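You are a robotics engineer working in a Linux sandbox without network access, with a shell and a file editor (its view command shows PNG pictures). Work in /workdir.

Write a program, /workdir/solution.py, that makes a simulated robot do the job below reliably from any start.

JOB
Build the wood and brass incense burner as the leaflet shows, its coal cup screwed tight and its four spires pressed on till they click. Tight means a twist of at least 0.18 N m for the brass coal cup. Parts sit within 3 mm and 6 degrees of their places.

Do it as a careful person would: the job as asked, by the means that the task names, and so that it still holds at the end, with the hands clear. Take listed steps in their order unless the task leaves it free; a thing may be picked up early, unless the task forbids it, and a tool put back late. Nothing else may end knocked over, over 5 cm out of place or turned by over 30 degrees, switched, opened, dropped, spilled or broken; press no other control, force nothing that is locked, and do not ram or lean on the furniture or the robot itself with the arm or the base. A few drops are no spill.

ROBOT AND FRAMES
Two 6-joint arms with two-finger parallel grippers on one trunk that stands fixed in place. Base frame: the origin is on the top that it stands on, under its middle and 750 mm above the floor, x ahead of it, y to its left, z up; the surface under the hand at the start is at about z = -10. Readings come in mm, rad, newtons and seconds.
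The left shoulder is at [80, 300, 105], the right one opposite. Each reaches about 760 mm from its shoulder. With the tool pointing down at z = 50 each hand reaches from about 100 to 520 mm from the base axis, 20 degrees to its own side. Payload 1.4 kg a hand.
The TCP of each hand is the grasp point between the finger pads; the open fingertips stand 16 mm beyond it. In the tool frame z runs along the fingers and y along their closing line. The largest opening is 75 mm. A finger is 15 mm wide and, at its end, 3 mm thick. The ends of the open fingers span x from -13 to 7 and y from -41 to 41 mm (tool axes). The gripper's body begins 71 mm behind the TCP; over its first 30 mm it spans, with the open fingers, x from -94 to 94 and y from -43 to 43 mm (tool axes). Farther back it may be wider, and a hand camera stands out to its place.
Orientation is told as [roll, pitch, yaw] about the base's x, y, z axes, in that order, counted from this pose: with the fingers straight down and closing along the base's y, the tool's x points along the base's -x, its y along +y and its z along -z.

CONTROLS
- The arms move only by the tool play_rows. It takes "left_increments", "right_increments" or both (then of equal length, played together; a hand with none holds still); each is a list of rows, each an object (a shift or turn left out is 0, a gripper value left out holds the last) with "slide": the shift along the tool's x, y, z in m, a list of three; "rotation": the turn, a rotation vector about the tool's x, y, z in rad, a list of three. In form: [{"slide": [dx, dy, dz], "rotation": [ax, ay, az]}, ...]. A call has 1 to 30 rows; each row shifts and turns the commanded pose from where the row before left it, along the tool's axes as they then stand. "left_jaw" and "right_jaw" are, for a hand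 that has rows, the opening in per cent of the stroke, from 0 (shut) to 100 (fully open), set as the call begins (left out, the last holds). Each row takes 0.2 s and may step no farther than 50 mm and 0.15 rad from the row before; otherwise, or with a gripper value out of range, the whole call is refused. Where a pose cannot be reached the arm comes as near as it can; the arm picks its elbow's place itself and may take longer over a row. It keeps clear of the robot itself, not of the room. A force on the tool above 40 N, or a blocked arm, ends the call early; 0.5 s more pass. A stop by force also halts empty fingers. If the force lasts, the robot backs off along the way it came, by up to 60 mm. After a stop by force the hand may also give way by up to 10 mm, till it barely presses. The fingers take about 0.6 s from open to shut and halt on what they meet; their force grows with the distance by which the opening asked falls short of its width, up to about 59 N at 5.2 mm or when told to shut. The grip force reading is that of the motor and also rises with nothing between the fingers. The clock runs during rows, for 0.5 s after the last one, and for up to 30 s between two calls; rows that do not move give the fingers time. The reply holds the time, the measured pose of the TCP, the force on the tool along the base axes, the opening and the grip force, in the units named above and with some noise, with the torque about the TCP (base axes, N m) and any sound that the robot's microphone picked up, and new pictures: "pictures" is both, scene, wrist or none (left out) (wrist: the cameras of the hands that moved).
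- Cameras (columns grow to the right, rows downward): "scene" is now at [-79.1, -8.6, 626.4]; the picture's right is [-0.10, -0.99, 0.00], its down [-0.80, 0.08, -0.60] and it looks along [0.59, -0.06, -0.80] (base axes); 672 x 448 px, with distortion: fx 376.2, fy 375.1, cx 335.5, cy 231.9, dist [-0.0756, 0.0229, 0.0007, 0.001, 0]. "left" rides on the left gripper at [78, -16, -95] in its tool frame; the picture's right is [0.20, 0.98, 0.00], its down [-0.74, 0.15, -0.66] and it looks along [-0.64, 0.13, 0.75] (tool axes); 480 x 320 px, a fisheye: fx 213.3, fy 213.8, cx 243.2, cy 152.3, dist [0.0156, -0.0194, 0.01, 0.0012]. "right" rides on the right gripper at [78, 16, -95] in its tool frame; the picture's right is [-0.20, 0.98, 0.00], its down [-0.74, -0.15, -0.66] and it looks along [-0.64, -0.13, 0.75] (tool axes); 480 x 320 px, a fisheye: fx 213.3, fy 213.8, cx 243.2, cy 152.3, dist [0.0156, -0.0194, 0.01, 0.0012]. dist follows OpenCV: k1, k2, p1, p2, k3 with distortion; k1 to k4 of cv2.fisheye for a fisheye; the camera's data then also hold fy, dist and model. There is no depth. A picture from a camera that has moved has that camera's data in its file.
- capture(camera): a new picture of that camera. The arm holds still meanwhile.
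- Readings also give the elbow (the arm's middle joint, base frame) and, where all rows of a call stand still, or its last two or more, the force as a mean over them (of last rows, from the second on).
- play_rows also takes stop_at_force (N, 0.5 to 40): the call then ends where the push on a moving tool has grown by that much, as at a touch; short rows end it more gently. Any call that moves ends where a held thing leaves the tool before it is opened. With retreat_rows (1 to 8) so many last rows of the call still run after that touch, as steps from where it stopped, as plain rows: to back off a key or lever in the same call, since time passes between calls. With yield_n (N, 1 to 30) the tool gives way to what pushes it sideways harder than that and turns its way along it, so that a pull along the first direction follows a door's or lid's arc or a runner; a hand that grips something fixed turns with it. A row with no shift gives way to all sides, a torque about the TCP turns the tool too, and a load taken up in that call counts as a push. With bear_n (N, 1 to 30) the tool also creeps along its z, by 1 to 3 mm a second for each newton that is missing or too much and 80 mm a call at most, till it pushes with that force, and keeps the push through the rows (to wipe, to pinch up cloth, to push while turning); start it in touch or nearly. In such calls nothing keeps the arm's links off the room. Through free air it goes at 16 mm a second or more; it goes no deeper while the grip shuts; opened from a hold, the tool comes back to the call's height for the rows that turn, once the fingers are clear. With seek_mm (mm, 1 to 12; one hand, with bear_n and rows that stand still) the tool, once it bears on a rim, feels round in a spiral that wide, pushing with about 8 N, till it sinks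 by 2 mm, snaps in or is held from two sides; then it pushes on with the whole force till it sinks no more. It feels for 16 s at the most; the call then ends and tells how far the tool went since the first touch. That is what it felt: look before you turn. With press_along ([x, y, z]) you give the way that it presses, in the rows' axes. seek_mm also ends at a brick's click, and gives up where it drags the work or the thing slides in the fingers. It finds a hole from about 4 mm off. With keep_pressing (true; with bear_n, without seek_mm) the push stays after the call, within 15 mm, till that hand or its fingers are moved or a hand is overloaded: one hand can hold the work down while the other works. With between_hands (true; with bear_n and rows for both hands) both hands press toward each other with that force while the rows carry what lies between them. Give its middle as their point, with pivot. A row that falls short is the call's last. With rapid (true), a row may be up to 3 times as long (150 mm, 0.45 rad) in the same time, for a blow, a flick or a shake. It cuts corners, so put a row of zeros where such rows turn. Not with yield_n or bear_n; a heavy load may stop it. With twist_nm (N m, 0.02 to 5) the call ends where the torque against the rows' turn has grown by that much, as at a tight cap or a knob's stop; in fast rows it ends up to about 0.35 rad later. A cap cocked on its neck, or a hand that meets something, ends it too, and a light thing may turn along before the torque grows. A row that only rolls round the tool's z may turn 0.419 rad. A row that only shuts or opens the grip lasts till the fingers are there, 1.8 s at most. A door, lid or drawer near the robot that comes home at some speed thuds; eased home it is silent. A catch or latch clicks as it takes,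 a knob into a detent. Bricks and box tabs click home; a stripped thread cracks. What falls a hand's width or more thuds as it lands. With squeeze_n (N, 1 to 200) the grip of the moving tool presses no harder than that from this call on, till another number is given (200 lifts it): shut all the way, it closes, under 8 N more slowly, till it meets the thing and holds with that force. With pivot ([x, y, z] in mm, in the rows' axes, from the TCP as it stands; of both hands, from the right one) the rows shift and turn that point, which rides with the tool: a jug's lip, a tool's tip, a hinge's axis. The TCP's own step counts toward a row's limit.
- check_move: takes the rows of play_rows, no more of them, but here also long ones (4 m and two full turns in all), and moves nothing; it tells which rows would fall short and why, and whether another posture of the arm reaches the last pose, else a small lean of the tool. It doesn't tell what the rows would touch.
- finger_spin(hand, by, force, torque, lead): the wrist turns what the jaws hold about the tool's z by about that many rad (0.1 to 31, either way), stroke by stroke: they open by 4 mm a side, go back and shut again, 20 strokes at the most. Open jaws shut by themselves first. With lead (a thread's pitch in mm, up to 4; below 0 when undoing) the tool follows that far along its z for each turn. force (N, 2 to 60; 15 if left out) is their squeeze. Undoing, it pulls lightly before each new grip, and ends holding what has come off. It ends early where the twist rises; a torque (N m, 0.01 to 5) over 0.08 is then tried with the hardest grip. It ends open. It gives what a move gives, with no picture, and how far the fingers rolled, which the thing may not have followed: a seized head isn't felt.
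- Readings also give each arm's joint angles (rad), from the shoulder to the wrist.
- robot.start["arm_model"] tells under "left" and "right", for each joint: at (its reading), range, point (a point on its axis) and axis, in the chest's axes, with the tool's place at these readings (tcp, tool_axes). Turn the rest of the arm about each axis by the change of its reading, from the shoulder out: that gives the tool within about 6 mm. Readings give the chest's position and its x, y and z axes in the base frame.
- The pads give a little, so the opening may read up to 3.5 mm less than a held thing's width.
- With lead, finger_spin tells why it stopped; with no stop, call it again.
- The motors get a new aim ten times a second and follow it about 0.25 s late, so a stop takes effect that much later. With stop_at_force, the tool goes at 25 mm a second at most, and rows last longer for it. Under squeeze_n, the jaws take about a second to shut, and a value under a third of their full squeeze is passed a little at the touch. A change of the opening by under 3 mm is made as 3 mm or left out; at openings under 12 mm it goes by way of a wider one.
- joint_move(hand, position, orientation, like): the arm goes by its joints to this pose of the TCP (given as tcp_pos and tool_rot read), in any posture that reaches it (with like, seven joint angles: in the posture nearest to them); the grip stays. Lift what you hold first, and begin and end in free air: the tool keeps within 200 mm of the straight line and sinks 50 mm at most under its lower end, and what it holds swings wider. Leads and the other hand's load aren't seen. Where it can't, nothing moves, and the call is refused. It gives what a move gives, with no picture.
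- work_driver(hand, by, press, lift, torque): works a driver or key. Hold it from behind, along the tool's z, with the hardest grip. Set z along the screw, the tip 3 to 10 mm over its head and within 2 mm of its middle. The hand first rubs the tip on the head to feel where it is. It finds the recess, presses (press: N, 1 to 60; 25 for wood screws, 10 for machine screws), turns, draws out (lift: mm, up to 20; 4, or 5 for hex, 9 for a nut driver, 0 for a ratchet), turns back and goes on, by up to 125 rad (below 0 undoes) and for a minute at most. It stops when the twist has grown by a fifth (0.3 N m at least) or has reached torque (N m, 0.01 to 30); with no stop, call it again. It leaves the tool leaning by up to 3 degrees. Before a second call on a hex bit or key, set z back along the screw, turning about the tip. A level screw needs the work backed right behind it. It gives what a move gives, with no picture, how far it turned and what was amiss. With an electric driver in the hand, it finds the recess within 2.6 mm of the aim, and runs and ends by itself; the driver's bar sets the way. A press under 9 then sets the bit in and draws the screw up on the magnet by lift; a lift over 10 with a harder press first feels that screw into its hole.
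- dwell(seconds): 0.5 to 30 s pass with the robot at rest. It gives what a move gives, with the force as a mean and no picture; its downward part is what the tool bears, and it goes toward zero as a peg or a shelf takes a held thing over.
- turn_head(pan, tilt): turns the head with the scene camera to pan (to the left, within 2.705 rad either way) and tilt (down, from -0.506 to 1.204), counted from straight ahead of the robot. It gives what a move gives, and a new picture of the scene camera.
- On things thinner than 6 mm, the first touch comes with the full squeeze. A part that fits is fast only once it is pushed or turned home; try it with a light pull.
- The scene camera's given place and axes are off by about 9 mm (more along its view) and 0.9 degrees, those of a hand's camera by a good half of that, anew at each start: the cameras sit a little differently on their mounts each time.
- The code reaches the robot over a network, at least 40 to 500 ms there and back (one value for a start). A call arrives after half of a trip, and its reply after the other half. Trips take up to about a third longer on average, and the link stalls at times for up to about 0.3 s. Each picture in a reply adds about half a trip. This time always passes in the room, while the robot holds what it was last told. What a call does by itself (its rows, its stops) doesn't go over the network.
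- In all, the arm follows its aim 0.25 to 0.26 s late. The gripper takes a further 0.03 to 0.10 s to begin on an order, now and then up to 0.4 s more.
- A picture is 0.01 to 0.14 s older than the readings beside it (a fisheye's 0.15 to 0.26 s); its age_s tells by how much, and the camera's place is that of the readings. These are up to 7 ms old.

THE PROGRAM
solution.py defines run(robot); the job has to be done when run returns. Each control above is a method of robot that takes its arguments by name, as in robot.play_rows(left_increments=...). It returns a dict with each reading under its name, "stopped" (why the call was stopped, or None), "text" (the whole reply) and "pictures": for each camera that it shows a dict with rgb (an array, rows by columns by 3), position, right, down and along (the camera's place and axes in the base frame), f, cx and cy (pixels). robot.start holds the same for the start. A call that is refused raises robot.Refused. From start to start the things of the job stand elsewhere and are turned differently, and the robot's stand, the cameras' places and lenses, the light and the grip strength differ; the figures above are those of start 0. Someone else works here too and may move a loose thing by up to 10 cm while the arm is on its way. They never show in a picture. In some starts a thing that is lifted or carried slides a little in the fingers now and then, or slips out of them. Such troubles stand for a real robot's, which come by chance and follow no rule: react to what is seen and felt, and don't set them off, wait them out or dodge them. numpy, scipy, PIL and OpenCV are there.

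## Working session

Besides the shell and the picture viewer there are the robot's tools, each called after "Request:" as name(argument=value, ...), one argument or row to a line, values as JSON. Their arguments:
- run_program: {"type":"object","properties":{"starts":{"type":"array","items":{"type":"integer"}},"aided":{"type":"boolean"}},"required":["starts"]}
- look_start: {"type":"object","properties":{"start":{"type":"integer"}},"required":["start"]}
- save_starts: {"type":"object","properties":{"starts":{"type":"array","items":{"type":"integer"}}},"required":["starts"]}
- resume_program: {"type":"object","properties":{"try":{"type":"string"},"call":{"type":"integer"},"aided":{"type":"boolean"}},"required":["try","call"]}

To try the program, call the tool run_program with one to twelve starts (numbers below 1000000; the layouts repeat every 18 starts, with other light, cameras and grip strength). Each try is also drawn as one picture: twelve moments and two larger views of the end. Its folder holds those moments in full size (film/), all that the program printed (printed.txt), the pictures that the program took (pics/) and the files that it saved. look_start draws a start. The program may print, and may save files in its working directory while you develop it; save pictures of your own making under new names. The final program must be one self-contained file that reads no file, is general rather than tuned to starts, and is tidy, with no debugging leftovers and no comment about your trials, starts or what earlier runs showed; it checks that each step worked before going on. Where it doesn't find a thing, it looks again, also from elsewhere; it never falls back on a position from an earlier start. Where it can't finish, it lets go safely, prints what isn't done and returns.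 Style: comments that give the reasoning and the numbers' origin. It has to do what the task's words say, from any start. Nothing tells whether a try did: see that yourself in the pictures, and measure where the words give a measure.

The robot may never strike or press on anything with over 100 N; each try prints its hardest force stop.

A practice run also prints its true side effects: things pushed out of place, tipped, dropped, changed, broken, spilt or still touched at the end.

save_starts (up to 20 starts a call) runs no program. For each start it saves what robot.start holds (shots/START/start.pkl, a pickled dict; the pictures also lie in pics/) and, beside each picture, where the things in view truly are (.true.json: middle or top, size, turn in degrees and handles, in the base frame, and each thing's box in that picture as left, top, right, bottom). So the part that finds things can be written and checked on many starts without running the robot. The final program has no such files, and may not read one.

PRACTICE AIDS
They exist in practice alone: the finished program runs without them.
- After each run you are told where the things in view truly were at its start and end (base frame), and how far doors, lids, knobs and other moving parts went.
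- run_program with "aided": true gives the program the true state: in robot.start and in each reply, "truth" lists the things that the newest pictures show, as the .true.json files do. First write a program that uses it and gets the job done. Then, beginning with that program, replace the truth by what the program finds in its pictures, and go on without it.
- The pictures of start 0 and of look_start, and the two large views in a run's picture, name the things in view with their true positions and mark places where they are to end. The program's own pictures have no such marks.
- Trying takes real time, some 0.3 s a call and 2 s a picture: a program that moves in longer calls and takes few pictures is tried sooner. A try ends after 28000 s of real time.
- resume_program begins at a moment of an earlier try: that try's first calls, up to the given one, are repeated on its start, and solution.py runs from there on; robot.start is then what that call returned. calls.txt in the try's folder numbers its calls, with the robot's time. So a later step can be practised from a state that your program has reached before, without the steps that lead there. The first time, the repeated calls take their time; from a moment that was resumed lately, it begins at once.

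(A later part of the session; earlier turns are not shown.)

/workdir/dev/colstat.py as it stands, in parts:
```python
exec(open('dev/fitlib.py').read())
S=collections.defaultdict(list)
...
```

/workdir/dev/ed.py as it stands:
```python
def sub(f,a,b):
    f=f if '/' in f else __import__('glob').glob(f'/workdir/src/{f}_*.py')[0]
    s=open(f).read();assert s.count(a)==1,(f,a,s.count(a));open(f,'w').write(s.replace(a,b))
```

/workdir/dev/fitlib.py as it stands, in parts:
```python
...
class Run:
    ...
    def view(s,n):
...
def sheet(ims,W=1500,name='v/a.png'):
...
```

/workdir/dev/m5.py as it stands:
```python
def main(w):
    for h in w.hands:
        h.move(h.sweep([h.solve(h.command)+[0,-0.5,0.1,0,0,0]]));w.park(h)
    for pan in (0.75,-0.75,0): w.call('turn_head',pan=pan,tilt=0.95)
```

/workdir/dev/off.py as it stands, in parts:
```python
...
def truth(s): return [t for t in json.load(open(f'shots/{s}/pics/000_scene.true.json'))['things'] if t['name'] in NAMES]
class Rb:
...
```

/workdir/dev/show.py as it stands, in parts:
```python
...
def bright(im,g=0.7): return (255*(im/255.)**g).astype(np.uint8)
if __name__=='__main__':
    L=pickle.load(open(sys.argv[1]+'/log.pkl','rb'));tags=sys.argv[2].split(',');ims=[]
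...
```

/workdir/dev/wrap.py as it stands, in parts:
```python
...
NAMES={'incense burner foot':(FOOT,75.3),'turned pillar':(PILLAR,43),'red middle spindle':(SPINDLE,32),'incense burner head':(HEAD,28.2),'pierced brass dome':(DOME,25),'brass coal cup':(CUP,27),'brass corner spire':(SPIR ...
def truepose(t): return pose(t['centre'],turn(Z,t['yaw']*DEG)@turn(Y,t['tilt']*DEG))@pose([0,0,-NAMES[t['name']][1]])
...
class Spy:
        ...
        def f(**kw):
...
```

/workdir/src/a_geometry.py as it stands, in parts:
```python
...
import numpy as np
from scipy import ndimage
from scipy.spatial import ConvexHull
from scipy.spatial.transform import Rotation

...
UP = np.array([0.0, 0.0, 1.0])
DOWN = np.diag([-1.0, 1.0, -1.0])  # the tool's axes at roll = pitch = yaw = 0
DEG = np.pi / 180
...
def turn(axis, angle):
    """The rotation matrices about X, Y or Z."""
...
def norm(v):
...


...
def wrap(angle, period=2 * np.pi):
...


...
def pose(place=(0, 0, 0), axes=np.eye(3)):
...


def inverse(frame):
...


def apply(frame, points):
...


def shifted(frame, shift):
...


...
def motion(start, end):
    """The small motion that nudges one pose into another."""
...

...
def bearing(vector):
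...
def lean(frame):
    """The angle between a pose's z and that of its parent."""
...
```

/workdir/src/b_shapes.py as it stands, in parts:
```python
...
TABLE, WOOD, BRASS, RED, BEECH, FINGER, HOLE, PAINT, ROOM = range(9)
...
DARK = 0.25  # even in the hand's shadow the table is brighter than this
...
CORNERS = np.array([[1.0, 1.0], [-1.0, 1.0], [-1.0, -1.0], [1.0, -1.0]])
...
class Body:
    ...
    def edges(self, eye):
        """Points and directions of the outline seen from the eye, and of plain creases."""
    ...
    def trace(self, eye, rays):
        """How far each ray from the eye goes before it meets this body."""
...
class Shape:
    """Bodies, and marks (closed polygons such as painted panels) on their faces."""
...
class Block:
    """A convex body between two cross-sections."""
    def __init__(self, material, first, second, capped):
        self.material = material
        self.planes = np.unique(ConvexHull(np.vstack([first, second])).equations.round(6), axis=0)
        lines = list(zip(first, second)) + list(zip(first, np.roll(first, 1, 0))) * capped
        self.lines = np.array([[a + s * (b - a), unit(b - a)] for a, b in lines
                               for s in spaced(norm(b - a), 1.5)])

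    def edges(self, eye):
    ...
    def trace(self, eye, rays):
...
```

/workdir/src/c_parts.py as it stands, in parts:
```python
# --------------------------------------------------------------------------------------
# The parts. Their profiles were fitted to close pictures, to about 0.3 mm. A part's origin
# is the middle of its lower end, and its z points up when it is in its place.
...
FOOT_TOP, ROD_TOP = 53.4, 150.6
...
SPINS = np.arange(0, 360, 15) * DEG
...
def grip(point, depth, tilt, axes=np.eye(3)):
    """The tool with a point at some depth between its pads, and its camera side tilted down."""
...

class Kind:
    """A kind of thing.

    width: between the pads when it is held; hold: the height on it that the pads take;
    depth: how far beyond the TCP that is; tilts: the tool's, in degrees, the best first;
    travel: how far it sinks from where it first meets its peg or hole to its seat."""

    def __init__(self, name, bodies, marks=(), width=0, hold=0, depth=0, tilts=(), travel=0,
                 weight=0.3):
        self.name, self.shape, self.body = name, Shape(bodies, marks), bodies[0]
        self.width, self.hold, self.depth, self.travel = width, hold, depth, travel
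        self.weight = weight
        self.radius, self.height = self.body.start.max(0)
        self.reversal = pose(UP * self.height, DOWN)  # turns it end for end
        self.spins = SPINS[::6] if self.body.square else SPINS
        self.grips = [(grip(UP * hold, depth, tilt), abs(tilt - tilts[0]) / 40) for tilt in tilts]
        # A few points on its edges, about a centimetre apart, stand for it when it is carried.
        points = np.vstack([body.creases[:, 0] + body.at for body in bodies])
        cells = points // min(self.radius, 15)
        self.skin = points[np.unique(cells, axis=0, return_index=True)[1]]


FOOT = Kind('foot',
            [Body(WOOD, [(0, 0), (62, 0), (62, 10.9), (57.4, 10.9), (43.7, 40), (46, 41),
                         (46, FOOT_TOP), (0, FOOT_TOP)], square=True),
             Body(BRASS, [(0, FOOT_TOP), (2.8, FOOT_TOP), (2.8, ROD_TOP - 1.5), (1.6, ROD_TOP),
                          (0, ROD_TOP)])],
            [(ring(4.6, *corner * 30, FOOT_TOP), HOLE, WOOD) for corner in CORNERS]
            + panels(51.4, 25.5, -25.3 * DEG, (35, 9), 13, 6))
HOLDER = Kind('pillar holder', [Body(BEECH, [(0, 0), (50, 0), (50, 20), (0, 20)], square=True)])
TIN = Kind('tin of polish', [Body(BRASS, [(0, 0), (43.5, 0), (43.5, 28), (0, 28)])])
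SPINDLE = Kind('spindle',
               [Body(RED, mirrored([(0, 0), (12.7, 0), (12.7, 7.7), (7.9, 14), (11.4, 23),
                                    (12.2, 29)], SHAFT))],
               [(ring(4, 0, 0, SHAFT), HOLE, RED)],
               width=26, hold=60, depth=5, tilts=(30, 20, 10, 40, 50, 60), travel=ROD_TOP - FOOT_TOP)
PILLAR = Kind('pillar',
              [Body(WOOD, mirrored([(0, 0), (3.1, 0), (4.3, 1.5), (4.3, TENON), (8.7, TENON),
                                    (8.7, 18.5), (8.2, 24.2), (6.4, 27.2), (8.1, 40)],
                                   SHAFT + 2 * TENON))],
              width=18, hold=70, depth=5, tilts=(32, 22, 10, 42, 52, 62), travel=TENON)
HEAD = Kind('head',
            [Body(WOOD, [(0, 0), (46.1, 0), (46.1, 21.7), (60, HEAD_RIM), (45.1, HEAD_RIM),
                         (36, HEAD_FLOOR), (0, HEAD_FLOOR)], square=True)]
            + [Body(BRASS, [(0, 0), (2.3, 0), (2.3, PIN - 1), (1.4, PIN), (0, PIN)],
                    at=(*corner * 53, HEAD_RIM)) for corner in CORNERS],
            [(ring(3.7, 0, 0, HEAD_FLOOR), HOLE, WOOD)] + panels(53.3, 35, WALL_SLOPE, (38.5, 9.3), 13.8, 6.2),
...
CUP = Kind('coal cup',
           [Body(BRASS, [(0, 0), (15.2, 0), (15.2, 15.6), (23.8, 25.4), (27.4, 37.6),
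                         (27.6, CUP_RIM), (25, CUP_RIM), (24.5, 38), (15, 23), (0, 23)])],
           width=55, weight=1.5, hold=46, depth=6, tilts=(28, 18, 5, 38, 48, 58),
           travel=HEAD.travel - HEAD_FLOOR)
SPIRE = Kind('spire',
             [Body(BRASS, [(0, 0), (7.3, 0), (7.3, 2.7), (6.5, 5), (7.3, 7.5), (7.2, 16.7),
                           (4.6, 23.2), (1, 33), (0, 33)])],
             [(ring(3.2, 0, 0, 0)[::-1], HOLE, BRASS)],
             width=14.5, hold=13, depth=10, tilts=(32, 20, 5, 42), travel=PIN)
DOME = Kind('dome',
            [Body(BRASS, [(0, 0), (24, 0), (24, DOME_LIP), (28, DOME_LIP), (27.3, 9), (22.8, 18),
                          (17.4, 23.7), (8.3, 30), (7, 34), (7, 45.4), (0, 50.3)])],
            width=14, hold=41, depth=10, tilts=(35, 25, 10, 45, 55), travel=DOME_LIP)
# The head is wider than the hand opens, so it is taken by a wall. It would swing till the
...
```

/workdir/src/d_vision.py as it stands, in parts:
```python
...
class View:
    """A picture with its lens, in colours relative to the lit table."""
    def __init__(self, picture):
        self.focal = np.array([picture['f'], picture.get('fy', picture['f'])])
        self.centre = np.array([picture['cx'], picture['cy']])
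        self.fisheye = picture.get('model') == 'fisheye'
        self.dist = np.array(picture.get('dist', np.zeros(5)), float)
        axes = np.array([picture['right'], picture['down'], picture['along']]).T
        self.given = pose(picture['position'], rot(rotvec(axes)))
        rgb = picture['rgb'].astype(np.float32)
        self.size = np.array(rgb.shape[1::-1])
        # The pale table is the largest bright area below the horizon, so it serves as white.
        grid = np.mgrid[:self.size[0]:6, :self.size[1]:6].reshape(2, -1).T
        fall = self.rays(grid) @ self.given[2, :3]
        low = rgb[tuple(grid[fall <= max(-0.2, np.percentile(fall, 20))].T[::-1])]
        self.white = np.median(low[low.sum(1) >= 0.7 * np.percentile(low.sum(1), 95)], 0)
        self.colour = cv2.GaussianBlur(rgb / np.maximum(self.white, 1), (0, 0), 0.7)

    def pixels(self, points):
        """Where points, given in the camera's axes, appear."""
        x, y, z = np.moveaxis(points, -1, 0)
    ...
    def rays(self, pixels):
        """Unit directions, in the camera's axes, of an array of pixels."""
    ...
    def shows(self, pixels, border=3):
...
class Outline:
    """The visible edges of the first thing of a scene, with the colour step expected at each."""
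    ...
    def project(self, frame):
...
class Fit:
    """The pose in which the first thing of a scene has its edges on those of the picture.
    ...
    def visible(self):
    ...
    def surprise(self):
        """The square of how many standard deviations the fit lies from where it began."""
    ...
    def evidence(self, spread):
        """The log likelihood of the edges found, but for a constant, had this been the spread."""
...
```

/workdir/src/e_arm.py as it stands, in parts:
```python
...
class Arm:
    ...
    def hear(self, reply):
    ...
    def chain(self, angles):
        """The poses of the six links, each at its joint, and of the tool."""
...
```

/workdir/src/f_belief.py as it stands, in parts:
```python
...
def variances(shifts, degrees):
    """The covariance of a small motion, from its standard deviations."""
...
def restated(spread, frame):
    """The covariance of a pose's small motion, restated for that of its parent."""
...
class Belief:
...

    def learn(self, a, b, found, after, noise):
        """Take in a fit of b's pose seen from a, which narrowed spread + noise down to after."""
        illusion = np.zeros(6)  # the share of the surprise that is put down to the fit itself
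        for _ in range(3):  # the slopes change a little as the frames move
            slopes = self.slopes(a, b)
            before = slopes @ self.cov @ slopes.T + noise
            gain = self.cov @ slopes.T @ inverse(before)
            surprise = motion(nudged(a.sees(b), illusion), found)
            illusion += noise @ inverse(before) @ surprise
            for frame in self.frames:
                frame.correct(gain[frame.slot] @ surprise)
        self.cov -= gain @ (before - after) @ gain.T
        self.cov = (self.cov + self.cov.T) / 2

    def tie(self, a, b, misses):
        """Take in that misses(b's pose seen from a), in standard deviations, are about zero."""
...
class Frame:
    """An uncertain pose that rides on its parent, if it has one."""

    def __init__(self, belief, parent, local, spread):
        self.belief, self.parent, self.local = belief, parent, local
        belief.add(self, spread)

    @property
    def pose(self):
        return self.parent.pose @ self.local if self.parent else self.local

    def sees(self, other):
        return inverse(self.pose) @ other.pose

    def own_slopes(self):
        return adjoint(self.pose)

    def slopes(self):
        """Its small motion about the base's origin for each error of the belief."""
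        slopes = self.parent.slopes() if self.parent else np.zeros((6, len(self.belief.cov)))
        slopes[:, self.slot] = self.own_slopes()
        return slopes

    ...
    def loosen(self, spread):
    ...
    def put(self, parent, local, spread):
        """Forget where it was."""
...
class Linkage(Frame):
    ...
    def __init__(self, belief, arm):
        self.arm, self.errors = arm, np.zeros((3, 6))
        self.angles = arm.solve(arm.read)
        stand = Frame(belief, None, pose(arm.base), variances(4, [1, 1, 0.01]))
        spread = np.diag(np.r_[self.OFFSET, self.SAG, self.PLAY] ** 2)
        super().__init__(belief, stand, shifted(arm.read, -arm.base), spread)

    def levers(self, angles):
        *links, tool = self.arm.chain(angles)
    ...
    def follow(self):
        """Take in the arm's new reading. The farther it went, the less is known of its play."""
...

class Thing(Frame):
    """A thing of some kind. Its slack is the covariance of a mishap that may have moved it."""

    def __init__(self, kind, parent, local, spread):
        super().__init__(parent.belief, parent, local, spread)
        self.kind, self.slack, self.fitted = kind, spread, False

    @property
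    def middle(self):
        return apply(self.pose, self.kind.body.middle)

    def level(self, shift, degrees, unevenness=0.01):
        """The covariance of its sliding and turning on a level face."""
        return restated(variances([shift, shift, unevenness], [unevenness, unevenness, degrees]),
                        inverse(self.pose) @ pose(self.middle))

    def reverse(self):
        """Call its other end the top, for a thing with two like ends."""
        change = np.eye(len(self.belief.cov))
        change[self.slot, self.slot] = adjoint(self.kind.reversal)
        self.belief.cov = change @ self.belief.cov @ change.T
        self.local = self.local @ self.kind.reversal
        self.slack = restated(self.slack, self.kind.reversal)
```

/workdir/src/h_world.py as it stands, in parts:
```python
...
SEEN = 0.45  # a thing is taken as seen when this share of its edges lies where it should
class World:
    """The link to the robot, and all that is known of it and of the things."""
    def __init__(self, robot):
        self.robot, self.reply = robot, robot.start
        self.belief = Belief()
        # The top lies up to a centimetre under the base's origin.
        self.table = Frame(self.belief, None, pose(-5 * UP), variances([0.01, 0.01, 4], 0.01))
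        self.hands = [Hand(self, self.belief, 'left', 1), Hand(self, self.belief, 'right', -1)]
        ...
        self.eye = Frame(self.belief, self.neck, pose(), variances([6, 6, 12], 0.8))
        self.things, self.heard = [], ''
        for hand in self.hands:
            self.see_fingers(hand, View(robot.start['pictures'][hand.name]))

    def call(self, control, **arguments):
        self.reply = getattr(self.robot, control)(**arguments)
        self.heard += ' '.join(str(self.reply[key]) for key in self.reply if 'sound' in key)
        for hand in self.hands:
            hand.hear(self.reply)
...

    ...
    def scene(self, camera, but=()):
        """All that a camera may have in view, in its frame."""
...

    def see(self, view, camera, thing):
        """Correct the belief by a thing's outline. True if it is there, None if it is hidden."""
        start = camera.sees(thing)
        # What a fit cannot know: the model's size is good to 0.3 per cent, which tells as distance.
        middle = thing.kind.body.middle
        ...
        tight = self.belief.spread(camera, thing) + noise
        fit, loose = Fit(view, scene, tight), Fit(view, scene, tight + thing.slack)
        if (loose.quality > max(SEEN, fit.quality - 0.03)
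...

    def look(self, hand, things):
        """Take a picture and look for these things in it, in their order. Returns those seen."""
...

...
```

View /workdir/v/a.png

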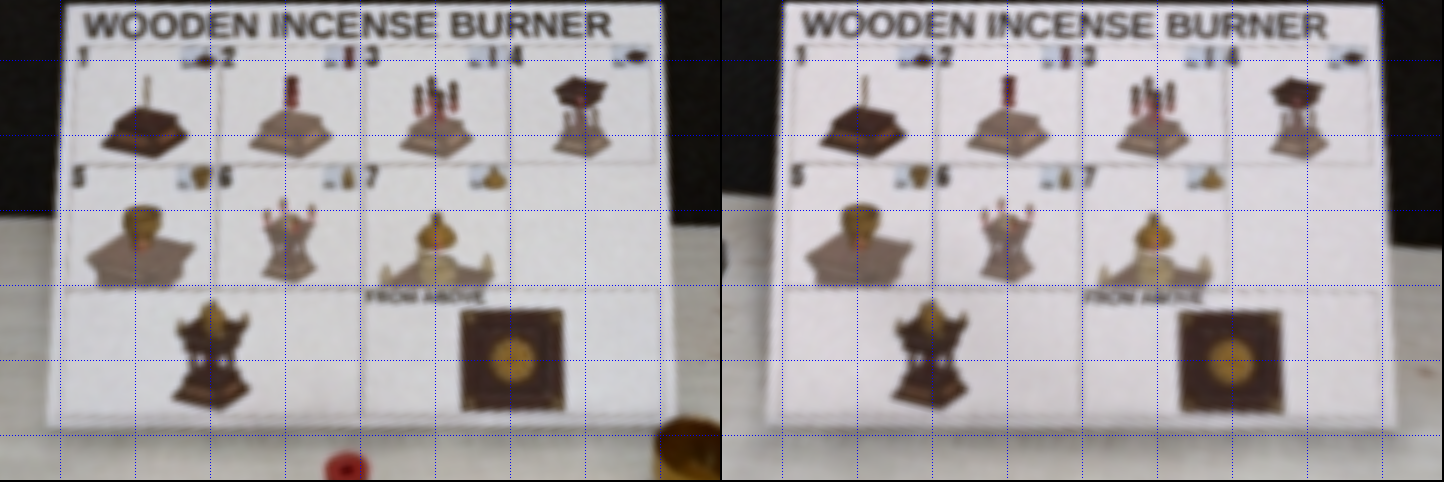

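```bash
cd /workdir && cat > /tmp/e.py <<'EOF'
exec(open('dev/ed.py').read())
def cut(f,a,b,new):
    import glob;s=open(glob.glob(f'src/{f}_*')[0]).read();i=s.index(a);j=s.index(b,i) if b else len(s);sub(f,s[i:j],new)
open('dev/ed.py','a').write('''
def cut(f,a,b,new):
    import glob;s=open(glob.glob(f'src/{f}_*')[0]).read();i=s.index(a);j=s.index(b,i) if b else len(s);sub(f,s[i:j],new)
''')
sub('b','''        self.material = material
        self.planes = np.unique(ConvexHull(np.vstack([first, second])).equations.round(6), axis=0)
''','''        corners = np.vstack([first, second])
        self.material, self.middle = material, corners.mean(0)
        self.extent = norm(corners - self.middle).max()
        self.planes = np.unique(ConvexHull(corners).equations.round(6), axis=0)
''')
cut('c','class Kind:','FOOT = ','''class Kind:
    """A kind of thing. The first of its bodies is the main one."""

    def __init__(self, name, bodies, marks=()):
        self.name, self.shape, self.body = name, Shape(bodies, marks), bodies[0]


class Part(Kind):
    """A kind of round or square thing.

    rests: the leans, in degrees, in which it can lie on the table, the usual one first;
    width: between the pads when it is held; hold: the height on it that the pads take;
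    depth: how far beyond the TCP that is; tilts: the tool's, in degrees, the best first;
    travel: how far it sinks from where it first meets its peg or hole to its seat;
    weight: in newtons."""

    def __init__(self, name, bodies, marks=(), rests=(0,), width=0, hold=0, depth=0, tilts=(),
                 travel=0, weight=0.3):
        super().__init__(name, bodies, marks)
        self.rests, self.width, self.hold, self.depth = rests, width, hold, depth
        self.travel, self.weight = travel, weight
        self.radius, self.height = self.body.start.max(0)
        self.reversal = pose(UP * self.height, DOWN)  # turns it end for end
        self.spins = SPINS[::6] if self.body.square else SPINS
        self.grips = [(grip(UP * hold, depth, tilt), abs(tilt - tilts[0]) / 40) for tilt in tilts]
        # A few points on its edges, about a centimetre apart, stand for it when it is carried.
        points = np.vstack([body.creases[:, 0] + body.at for body in bodies])
        cells = points // min(self.radius, 15)
        self.skin = points[np.unique(cells, axis=0, return_index=True)[1]]

    def resting(self, rest, headings):
        """Its poses on a level face, with its middle over that face's origin."""
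        sine, cosine = np.sin(rest * DEG), np.cos(rest * DEG)
        place = [-sine * self.height / 2, 0, (self.body.start @ [sine, -cosine]).max()]
        return pose(axes=turn(Z, headings)) @ pose(place, turn(Y, rest * DEG))


''')
s=open('src/c_parts.py').read();s=s[:s.index('\n\nLEAFLET')].replace("= Kind('","= Part('")
s+='''
# The leaflet is an A3 card that leans back on a prop; its x runs to the reader's right.
LEAFLET_FACE = pose([0, -97, 0], turn(X, 63.2 * DEG))
LEAFLET = Kind('leaflet',
               [Block(TABLE, *[np.array([[x, -97, 0], [x, 97, 0], [x, 37, 265]], float)
                               for x in (-210, 210)], False)],
               [(apply(LEAFLET_FACE, (CORNERS * 34 + [102, 49]) @ np.eye(2, 3)), WOOD, TABLE)])
# The middles of its printed pictures, the dark square "from above" first.
LEAFLET_PRINT = apply(LEAFLET_FACE, np.array(
    [[102, 49], [-100, 30], [-100, 71], [-149, 118], [-48, 125], [-149, 203], [-49, 201],
     [52, 200], [153, 233]]) @ np.eye(2, 3))


'''
open('src/c_parts.py','w').write(s)
sub('c','''               width=26, hold=60, depth=5, tilts=(30, 20, 10, 40, 50, 60), travel=ROD_TOP - FOOT_TOP)''','''               rests=(0, 90), width=26, hold=60, depth=5, tilts=(30, 20, 10, 40, 50, 60),
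               travel=ROD_TOP - FOOT_TOP)''')
sub('c','''width=18, hold=70, depth=5, tilts=(32, 22, 10, 42, 52, 62), travel''','''rests=(90,), width=18, hold=70, depth=5, tilts=(32, 22, 10, 42, 52, 62),
              travel''')
sub('c','width=55, weight=1.5,','rests=(0, 71), width=55, weight=1.5,')
sub('c','width=14.5,','rests=(90, 0), width=14.5,')
sub('c','width=14, hold=41, depth=10, tilts=(35, 25, 10, 45, 55), travel','rests=(0, 119), width=14, hold=41, depth=10, tilts=(35, 25, 10, 45, 55),\n            travel')
sub('a','from scipy import ndimage\n','from scipy import ndimage\nfrom scipy.linalg import block_diag\n')
# belief
sub('f','''    def learn(self''','''    def chain(self, a, b):
        """The frames whose errors change the pose of b as seen from a."""
        slopes = self.slopes(a, b)
        return {frame for frame in self.frames if abs(slopes[:, frame.slot]).max() > 1e-6}

    def slack(self, frames):
        """What mishaps to these frames would add to the covariance."""
        return block_diag(*[frame.slack * (frame in frames) for frame in self.frames])

    def learn(self''')
sub('f','''    """An uncertain pose that rides on its parent, if it has one."""
''','''    """An uncertain pose that rides on its parent, if it has one.

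    Its slack is the covariance of a mishap that may have moved it unnoticed."""
''')
sub('f','''        self.belief, self.parent, self.local = belief, parent, local
''','''        self.belief, self.parent, self.local, self.slack = belief, parent, local, 0 * spread
''')
sub('f','''    def sees(self, other):''','''    def rides_on(self, other):
        return self is other or bool(self.parent) and self.parent.rides_on(other)

    def sees(self, other):''')
sub('f','''shifted(arm.read, -arm.base), spread)
''','''shifted(arm.read, -arm.base), spread)
        self.slack = np.diag(np.r_[2 * self.PLAY, np.zeros(6), 2 * self.PLAY] ** 2)
''')
cut('f','class Thing','    @property\n    def middle','''class Thing(Frame):
    """A thing of some kind. It has no parent as long as its place is not known."""

    def __init__(self, belief, kind):
        super().__init__(belief, None, pose(), variances(1, 1))
        self.kind, self.fitted = kind, False

    @property
    def known(self):
        return self.parent.known if isinstance(self.parent, Thing) else bool(self.parent)

''')
# world
sub('h','''        self.things, self.heard = [], ''
''','''        self.stock = [Thing(self.belief, kind) for kind in
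                      [LEAFLET, FOOT, HEAD, HOLDER, TIN, CUP, DOME, SPINDLE] + [PILLAR, SPIRE] * 4]
        self.heard = ''
''')
sub('h','''    def call(self''','''    @property
    def things(self):
        return [thing for thing in self.stock if thing.known]

    def all(self, kind):
        return [thing for thing in self.stock if thing.kind is kind]

    def call(self''')
sub('h',"""' '.join(str(self.reply[key]) for key in self.reply if 'sound' in key)""","""str(self.reply.get('heard') or '')""")
sub('h','''def see(self, view, camera, thing):
        """Correct the belief by a thing's outline. True if it is there, None if it is hidden."""''','''def see(self, view, camera, thing):
        """Correct the belief by a thing's outline.

        Returns how well it fits, 0 if it is not there, or None if it is hidden."""''')
cut('h','        fit, loose = Fit','    def look','''        # What other things in this picture have shown to be in place cannot have moved.
        doubted = self.belief.chain(camera, thing) - view.confirmed
        slack, slopes = self.belief.slack(doubted), self.belief.slopes(camera, thing)
        fit, loose = Fit(view, scene, tight), Fit(view, scene, tight + slopes @ slack @ slopes.T)
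        if (loose.quality > max(SEEN, fit.quality - 0.03)
                and loose.evidence(loose.prior) > loose.evidence(tight) + 5):
            fit = loose
        if fit.quality <= SEEN or fit.surprise() > 40:
            return 0 if fit.visible() else None
        self.belief.cov += slack * (fit is loose)
        self.belief.learn(camera, thing, fit.frame, fit.spread, noise)
        view.confirmed |= doubted
        return fit.quality

''')
sub('d','''(0, 0), 0.7)

''','''(0, 0), 0.7)
        self.confirmed = set()  # the frames that it has shown to be where they are believed

''')
EOF
python3 /tmp/e.py; cat > src/i_search.py <<'EOF'
# --------------------------------------------------------------------------------------
# Search: finding things on the table by their colours and silhouettes.
# --------------------------------------------------------------------------------------

# A tint is the pair of logarithms of red over green and green over blue. The table's stays
# under 0.12, in shadow too. Each material's points its own way: (degrees, how much they vary).
HUES = {RED: (8, 13), WOOD: (33, 16), BEECH: (56, 7), BRASS: (73, 13)}
Sighting = collections.namedtuple('Sighting', 'score thing frame')


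class Search:
    """Goes over one picture for the things whose places are not known."""

    def __init__(self, world, view, camera):
        self.world, self.view, self.camera = world, view, camera
        tint = -np.diff(np.log(view.colour + 0.04))
        self.hue, self.depth = bearing(tint) / DEG, norm(tint)
        self.mask()
        leaflet, = world.all(LEAFLET)
        if not leaflet.known and not view.fisheye:
            self.find_leaflet(leaflet)  # first, or its pictures would be taken for parts
        while self.find_parts():  # what has been found may free the outline of its neighbour
            pass

    def mask(self):
        """Make the maps to match against. What arms or known things cover has no say in them."""
        grid = np.mgrid[:self.view.size[0]:2, :self.view.size[1]:2].T + 0.5
        pixels = grid.reshape(-1, 2)
        owner = trace(self.world.scene(self.camera), self.view.rays(pixels))[2]
        free = ((owner < 0) & self.view.shows(pixels, 0)).reshape(grid.shape[:2])
        self.free = cv2.erode(cv2.resize(free.astype(np.float32), self.view.size), None)
        coloured = np.clip((self.depth - 0.12) / 0.14, 0, 1) * (abs(self.hue - 40) < 60)
        self.coloured = coloured * self.free
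        self.bare = self.free * (self.depth < 0.2) * (self.view.colour[..., 1] > DARK)
        # A pixel votes 1 for its own material, about 0 for another, and the table votes -1.
        self.votes = {material: self.coloured * (0.9 + 1.1 * np.exp(-((self.hue - hue) / spread) ** 2 / 2))
                      - self.free for material, (hue, spread) in HUES.items()}

    def pixels(self, points):
        """Where points, given in the table's frame, appear."""
        return self.view.pixels(apply(self.camera.sees(self.world.table), points))

    @staticmethod
    def read(image, pixels):
        return cv2.remap(image.astype(np.float32), pixels.astype(np.float32), None, cv2.INTER_LINEAR)

    def patches(self, image, height, radius, count=8):
        """The places in reach where a map, laid flat at a height, has a patch of some size."""
        x, y = np.mgrid[-200:900:4, -900:900:4]
        places = np.stack([x, y, np.full(x.shape, height)], -1)
        flat = self.read(image, self.pixels(places))
        peaks = cv2.GaussianBlur(flat, (0, 0), radius / 6) - cv2.GaussianBlur(flat, (0, 0), radius / 3)
        found = ((peaks == ndimage.maximum_filter(peaks, 7)) & (peaks > 0.05)
                 & (np.hypot(x - 60, abs(y) - 300) < 750))
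        return places[found][np.argsort(-peaks[found])[:count]]

    def find_leaflet(self, leaflet):
        """Its pictures are darker than the paper 45 mm to either side of each."""
        best, most = None, 0.17
        offsets = np.mgrid[-20:21:5, -20:21:5, :1].reshape(3, -1, 1).transpose(1, 2, 0)
        for place in self.patches(self.coloured, LEAFLET_PRINT[0, 2], 35, 30):
            axes = turn(Z, bearing(place) + np.arange(-150, -29, 3) * DEG)
            frames = (pose(place + offsets, axes) @ pose(-LEAFLET_PRINT[0])).reshape(-1, 4, 4)
            left, *inked, right = (self.read(self.view.colour[..., 2], self.pixels(
                apply(frames, LEAFLET_PRINT + [x, 0, 0]))) for x in (-45, -12, 0, 12, 45))
            scores = np.clip(np.minimum(left, right) - inked, 0, 0.4).mean((0, 2))
            if scores.max() > most:
                best, most = frames[scores.argmax()], scores.max()
        if best is not None:
            self.adopt(leaflet, best)
            self.mask()

    def match(self, thing, frame):
        """Slide the silhouette of a thing, with all that it carries, to where it fits best."""
        seen = self.camera.sees(self.world.table) @ frame
        family = [(other.kind, seen @ thing.sees(other)) for other in self.world.stock
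                  if other.rides_on(thing)]
        corners = np.vstack([self.view.pixels(apply(at, kind.skin)) for kind, at in family])
        low, high = corners.min(0), corners.max(0)
        step = max(0.7, (high - low).max() / 32)
        size = ((high - low) / step).astype(int)
        grid = low + step * np.mgrid[-16:size[0] + 17, -16:size[1] + 17].T
        inner = grid[9:-9, 9:-9]
        _, material, owner = (a.reshape(inner.shape[:2]) for a in trace(
            [(kind.shape, at) for kind, at in family], self.view.rays(inner.reshape(-1, 2))))
        gap = ndimage.distance_transform_edt(owner < 0)
        inside, rim = gap == 0, (gap > 1.5 / step) & (gap < 5.5)

        def total(image, where):
            return cv2.matchTemplate(self.read(image, grid), where.astype(np.float32), cv2.TM_CCORR)

        scores = (sum(total(self.votes[m], material == m) for m in np.unique(material[inside]))
                  - total(self.coloured, rim) / 2)
        best = np.unravel_index(scores.argmax(), scores.shape)
        shown = total(self.free, inside)[best]
        # It has to be mostly in view, of the right colours, and mostly surrounded by our table.
        if (shown <= 0.7 * inside.sum() or scores[best] < 0.3 * shown
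                or total(self.bare, rim)[best] < 0.55 * rim.sum()):
            return None
        middle = apply(frame, thing.kind.body.middle)
        eye = self.world.table.sees(self.camera)
        ray = eye[:3, :3] @ self.view.rays([self.pixels(middle) + step * np.subtract(best[::-1], 9)])[0]
        distance = (middle[2] - eye[2, 3]) / ray[2]
        return Sighting(scores[best] * (step * distance) ** 2, thing,
                        shifted(frame, eye[:3, 3] + distance * ray - middle))

    def sightings(self, thing):
        kind = thing.kind
        for rest in kind.rests:
            headings = SPINS[::2] if rest else SPINS[:6] if kind.body.square else SPINS[:1]
            # A square thing is taken to have turned least, so that its load stays where it is.
            frames = kind.resting(rest, bearing(thing.local[:3, 0]) + headings - 45 * DEG)
            height = apply(frames[0], kind.body.middle)[2]
            for place in self.patches(np.maximum(self.votes[kind.body.material], 0), height,
                                      0.6 * kind.body.extent):
                found = [self.match(thing, frame) for frame in shifted(frames, place * [1, 1, 0])]
                if any(found):
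                    best = max(filter(None, found), key=lambda sighting: sighting.score)
                    yield best._replace(score=best.score * (1 if rest == kind.rests[0] else 0.9))

    def find_parts(self):
        """Give each patch to the kind that explains most of it. Tells if anything was found."""
        lost = {thing.kind: thing for thing in self.world.stock
                if not thing.parent and thing.kind is not LEAFLET}
        sightings = [sighting for thing in lost.values() for sighting in self.sightings(thing)]
        count = len(self.world.things)
        for _, like, frame in sorted(sightings, key=lambda sighting: -sighting.score):
            thing = next((thing for thing in self.world.all(like.kind) if not thing.parent), None)
            if thing and self.match(thing, frame):
                if self.adopt(thing, frame) == 0:
                    thing.parent = None
                self.mask()
        return len(self.world.things) > count

    def adopt(self, thing, frame):
        """Put a thing on the table where the picture shows it, and fit its edges."""
        world = self.world
        thing.put(world.table, frame, variances(0.15, 0.15))
        thing.loosen(thing.level(50, 30))
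        thing.slack = thing.level(10, 8)
        shown, weights = self.camera.sees(thing), np.linalg.cholesky(inverse(thing.level(3, 8, 50))).T
        world.belief.tie(self.camera, thing, lambda seen: weights @ motion(shown, seen))
        return world.see(self.view, self.camera, thing)


EOF
cat > dev/tdet.py <<'EOF'
exec(open('dev/fitlib.py').read())
def check(w,T,tag):
    out=[]
    for t in w.stock:
        if not t.known:
            if t.kind is not PILLAR: out.append('NO '+t.kind.name)
            continue
        if t.kind is PILLAR and t.parent is not w.table: continue
        c=[x for x in T if NAMES[x['name']][0] is t.kind]
        if not c: out.append('?'+t.kind.name);continue
        x=min(c,key=lambda x:norm(apply(truepose(x),t.kind.body.middle)-t.middle));P=truepose(x);d=norm((apply(P,t.kind.body.middle)-t.middle)[:2])
        off=inverse(P)@t.pose;a=lean(off)/DEG
        if t.kind in(FOOT,HEAD,HOLDER,LEAFLET): a=abs(wrap(bearing(off[:3,0]),np.pi/2))/DEG
        if d>35 or a>(20 if t.kind is SPIRE else 6): out.append(f'BAD {t.kind.name} {d:.0f}mm {a:.0f}deg at {t.middle.round()}')
    print(tag,*out,sep='; ')
def fresh(r):
    w=World(r)
    for p,c in zip(w.all(PILLAR),CORNERS): p.put(w.all(HOLDER)[0],pose([*c*26,9]),variances(.3,.3))
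    return w
def show(w,v,cam,S=1.1):
    im=cv2.resize((200*np.clip(v.colour[...,::-1],0,1.27)).astype(np.uint8),None,fx=S,fy=S)
    for t in w.things:
        F=cam.sees(t)
        for x,y in Outline(v,[(t.kind.shape,F)]+w.scene(cam,[t])).project(F)[0]*S: im[int(y),int(x)]=(0,255,0)
    return im
if __name__=='__main__':
  ims=[]
  for a in sys.argv[1:]:
    t0=time.time()
    if '_' in a:
        R=Run(a);r=Rb(0);r.start=R.rec[0][2];w=fresh(r);T=truth(int(a.split('start')[1])%18)
        for n,k,x in R.rec[:14]:
            T+=[t for t in x.get('truth',[]) if t['name'] in NAMES]
        for n,k,x in sorted([x for x in R.rec[:14] if x[0]=='turn_head'],key=lambda x:abs(x[1]['pan'])):
            for h in w.hands: h.hear(x);h.linkage.follow()
            v=View(x['pictures']['scene']);w.neck.local=v.given;Search(w,v,w.eye)
            if k['pan']==0: ims.append(show(w,v,w.eye))
    else:
        w=fresh(Rb(a));T=truth(a);v=View(w.robot.start['pictures']['scene']);w.neck.local=v.given;Search(w,v,w.eye);ims.append(show(w,v,w.eye))
    check(w,T,f'{a} {time.time()-t0:.0f}s')
  sheet(ims[:4])
EOF
OMP_NUM_THREADS=1 python3 dev/tdet.py 025_start{23,24,25,27,28}
```

```text
025_start23 7s; BAD tin of polish 41mm 0deg at [ 639. -363.    8.]; BAD spire 19mm 179deg at [471. 129.   2.]
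025_start24 8s; ?tin of polish; BAD spire 2mm 31deg at [394.   9.   3.]
025_start25 8s; NO dome
025_start27 7s; NO tin of polish
025_start28 7s; ?leaflet; NO head
```

```bash
cd /workdir && (OMP_NUM_THREADS=1 python3 dev/tdet.py 0 1 2 3 4 8 11 12 13 14 15 16 17; OMP_NUM_THREADS=1 python3 dev/tdet.py 025_start{28,27} ) | cut -c1-200
```

```text
0 6s; NO tin of polish; NO coal cup; BAD spire 13mm 40deg at [423. 205.   2.]
1 6s; BAD head 25mm 6deg at [ 420. -310.   17.]; NO tin of polish; NO dome
2 6s; NO tin of polish; NO coal cup
3 6s; NO head; NO tin of polish; NO coal cup; NO dome; BAD spire 26mm 90deg at [186.  74.  12.]
4 6s; NO head; NO tin of polish; BAD spire 7mm 90deg at [304. 313.  12.]
8 8s; NO head; NO tin of polish; BAD spire 20mm 90deg at [250. 132.  13.]; NO spire
11 6s; NO tin of polish; NO coal cup
12 6s; NO tin of polish; NO dome
13 7s; NO head; NO tin of polish
14 6s; NO tin of polish
15 6s; NO tin of polish; BAD spire 24mm 90deg at [380. 202.  10.]
16 6s; NO foot; NO tin of polish; BAD spire 21mm 168deg at [470. 106.   2.]; NO spire
17 7s; NO head; NO tin of polish; BAD spindle 18mm 90deg at [ 468. -135.    8.]
025_start28 8s; ?leaflet; NO head
025_start27 7s; NO tin of polish
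```

View /workdir/v/a.png

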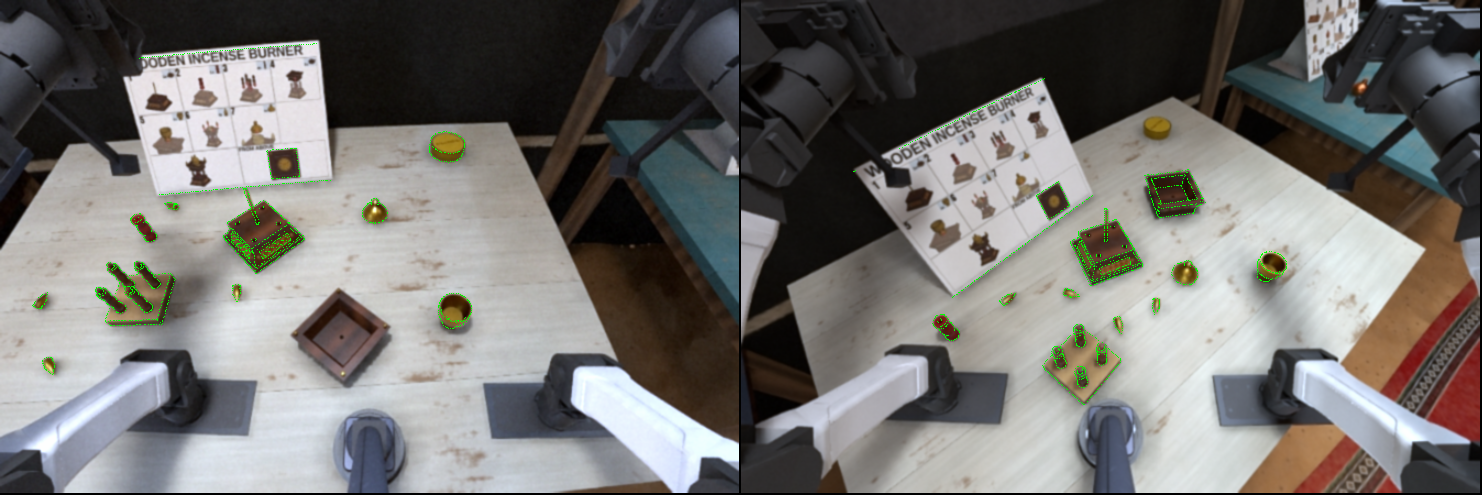

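```bash
cd /workdir && cat > /tmp/a.py <<'EOF'
__name__='x'
exec(open('dev/tdet.py').read())
o=Search.sightings
def s(self,t):
    r=list(o(self,t))
    if t.kind in(HEAD,FOOT): print(t.kind.name,[(int(x.score),x.frame[:2,3].round()) for x in r], self.patches(np.maximum(self.votes[WOOD],0),24,.6*t.kind.body.extent)[:,:2].tolist())
    return r
Search.sightings=s
a=Search.adopt
def ad(self,t,f):
    r=a(self,t,f)
    if t.kind in(HEAD,FOOT,HOLDER): print('adopt',t.kind.name,f[:2,3],bearing(f[:3,0])/DEG,r)
    return r
Search.adopt=ad
w=fresh(Rb(16));v=View(w.robot.start['pictures']['scene']);w.neck.local=v.given;Search(w,v,w.eye);print([(t['centre'],t['yaw']) for t in truth(16) if 'burner' in t['name']])
R=Run('025_start28');r=Rb(0);r.start=R.rec[0][2];w=fresh(r);x=R.rec[-1][2]
for h in w.hands: h.hear(x);h.linkage.follow()
v=View(x['pictures']['scene']);w.neck.local=v.given;Search(w,v,w.eye)
EOF
OMP_NUM_THREADS=1 python3 /tmp/a.py | cut -c1-220
```

```text
foot [(1318720466, array([ 391., -233.]))] [[384, -228], [172, 592], [672, 540], [124, 732], [-60, 524], [-52, 404], [284, 136], [484, 896]]
head [(1432395301, array([ 371., -222.]))] [[384, -228], [176, 588], [672, 540], [128, 736], [-52, 400], [-60, 528], [284, 136], [484, 896]]
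adopt head [ 370.77 -222.29] 14.999999999999995 0.7678018575851393
adopt pillar holder [272.17 130.68] 0.0 0.9493670886075949
foot [] [[164, 592], [660, 536], [116, 732], [-68, 528], [-60, 404], [228, -24], [472, 896]]
[([212.0, -26.0, 70.0], 105.0), ([365.0, -227.0, 23.0], -172.0)]
foot [(1116978298, array([406., 234.]))] [[420, 240], [264, 452], [328, -612], [216, 52], [112, -568], [184, -620], [436, -436], [592, -436]]
head [(930172091, array([393., 230.]))] [[420, 240], [264, 452], [552, 864], [332, -612], [216, 52], [108, -568], [436, -436], [184, -620]]
adopt pillar holder [253.37 443.97] 0.0 0.9685230024213075
adopt foot [405.65 233.52] -45.0 0.8679245283018868
head [] [[548, 852], [332, -616], [220, 52], [436, -436], [108, -568], [188, -624], [592, -436], [556, -544]]
```

```bash
cd /workdir && cat > /tmp/e.py <<'EOF'
exec(open('dev/ed.py').read())
sub('i','WOOD: (33, 16)','WOOD: (30, 20)')
sub('i','''        coloured = np.clip((self.depth - 0.12) / 0.14, 0, 1) * (abs(self.hue - 40) < 60)
        self.coloured = coloured * self.free
        self.bare = self.free * (self.depth < 0.2) * (self.view.colour[..., 1] > DARK)
''','''        # Dark wood pales where it shines, and the table has light stains: light needs more tint.
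        light = self.view.colour[..., 1]
        self.coloured = (self.free * (abs(self.hue - 40) < 60)
                         * np.clip(self.depth / 0.12 / (0.3 + light) - 1, 0, 1))
        self.bare = self.free * (self.depth < 0.2) * (light > DARK)
''')
sub('i','''        flat = self.read(image, self.pixels(places))
        peaks = cv2.GaussianBlur(flat, (0, 0), radius / 6) - cv2.GaussianBlur(flat, (0, 0), radius / 3)
        found = ((peaks == ndimage.maximum_filter(peaks, 7)) & (peaks > 0.05)
''','''        flat, bare = (self.read(each, self.pixels(places)) for each in (image, self.bare))
        peaks = cv2.GaussianBlur(flat, (0, 0), radius / 6) - cv2.GaussianBlur(flat, (0, 0), radius / 3)
        found = ((peaks == ndimage.maximum_filter(peaks, 7)) & (peaks > 0.05)
                 & (cv2.GaussianBlur(bare, (0, 0), radius / 2) > 0.25)
''')
sub('i','(step * distance) ** 2','(step * distance / self.view.focal[0]) ** 2')
cut('i','''                if any(found):''','    def find_parts','''                # Silhouettes of kindred shapes differ by a tenth, so the edges have a say too.
                for score, _, frame in sorted(filter(None, found), key=lambda s: -s.score)[:3]:
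                    spread = restated(variances([4, 4, 0.5], [0.5, 0.5, 10]),
                                      inverse(frame) @ pose(apply(frame, kind.body.middle)))
                    fit = Fit(self.view, [(kind.shape, table @ frame)] + scene, spread)
                    yield Sighting(score * (0.3 + fit.quality) * (1 if rest == kind.rests[0] else 0.8),
                                   thing, frame)

''')
sub('i','''        kind = thing.kind
        for rest''','''        kind, table, scene = thing.kind, self.camera.sees(self.world.table), self.world.scene(self.camera)
        for rest''')
EOF
python3 /tmp/e.py; export OMP_NUM_THREADS=1; (python3 dev/tdet.py 0 1 2 3 4 8 11 12 13 > /tmp/o1 & python3 dev/tdet.py 14 15 16 17 025_start{23,24,25,27,28} > /tmp/o2; wait); cat /tmp/o1 /tmp/o2 | sed 's/; NO tin of polish//' | cut -c1-200
```

```text
0 8s; NO coal cup; BAD spire 13mm 41deg at [422. 206.   2.]
1 9s; NO dome
2 9s; NO coal cup
3 8s; NO head; NO dome
4 9s; NO head
8 11s; NO head; BAD spire 22mm 173deg at [252. 137.   4.]; NO spire
11 9s; NO coal cup
12 9s; NO dome
13 8s; NO head
14 9s
15 9s
16 10s; NO spire
17 9s; NO head
025_start23 11s; BAD tin of polish 39mm 0deg at [ 639. -365.    8.]
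025_start24 11s; ?tin of polish; BAD spire 2mm 30deg at [393.   9.   3.]
025_start25 11s; NO dome
025_start27 10s
025_start28 11s; ?leaflet
```

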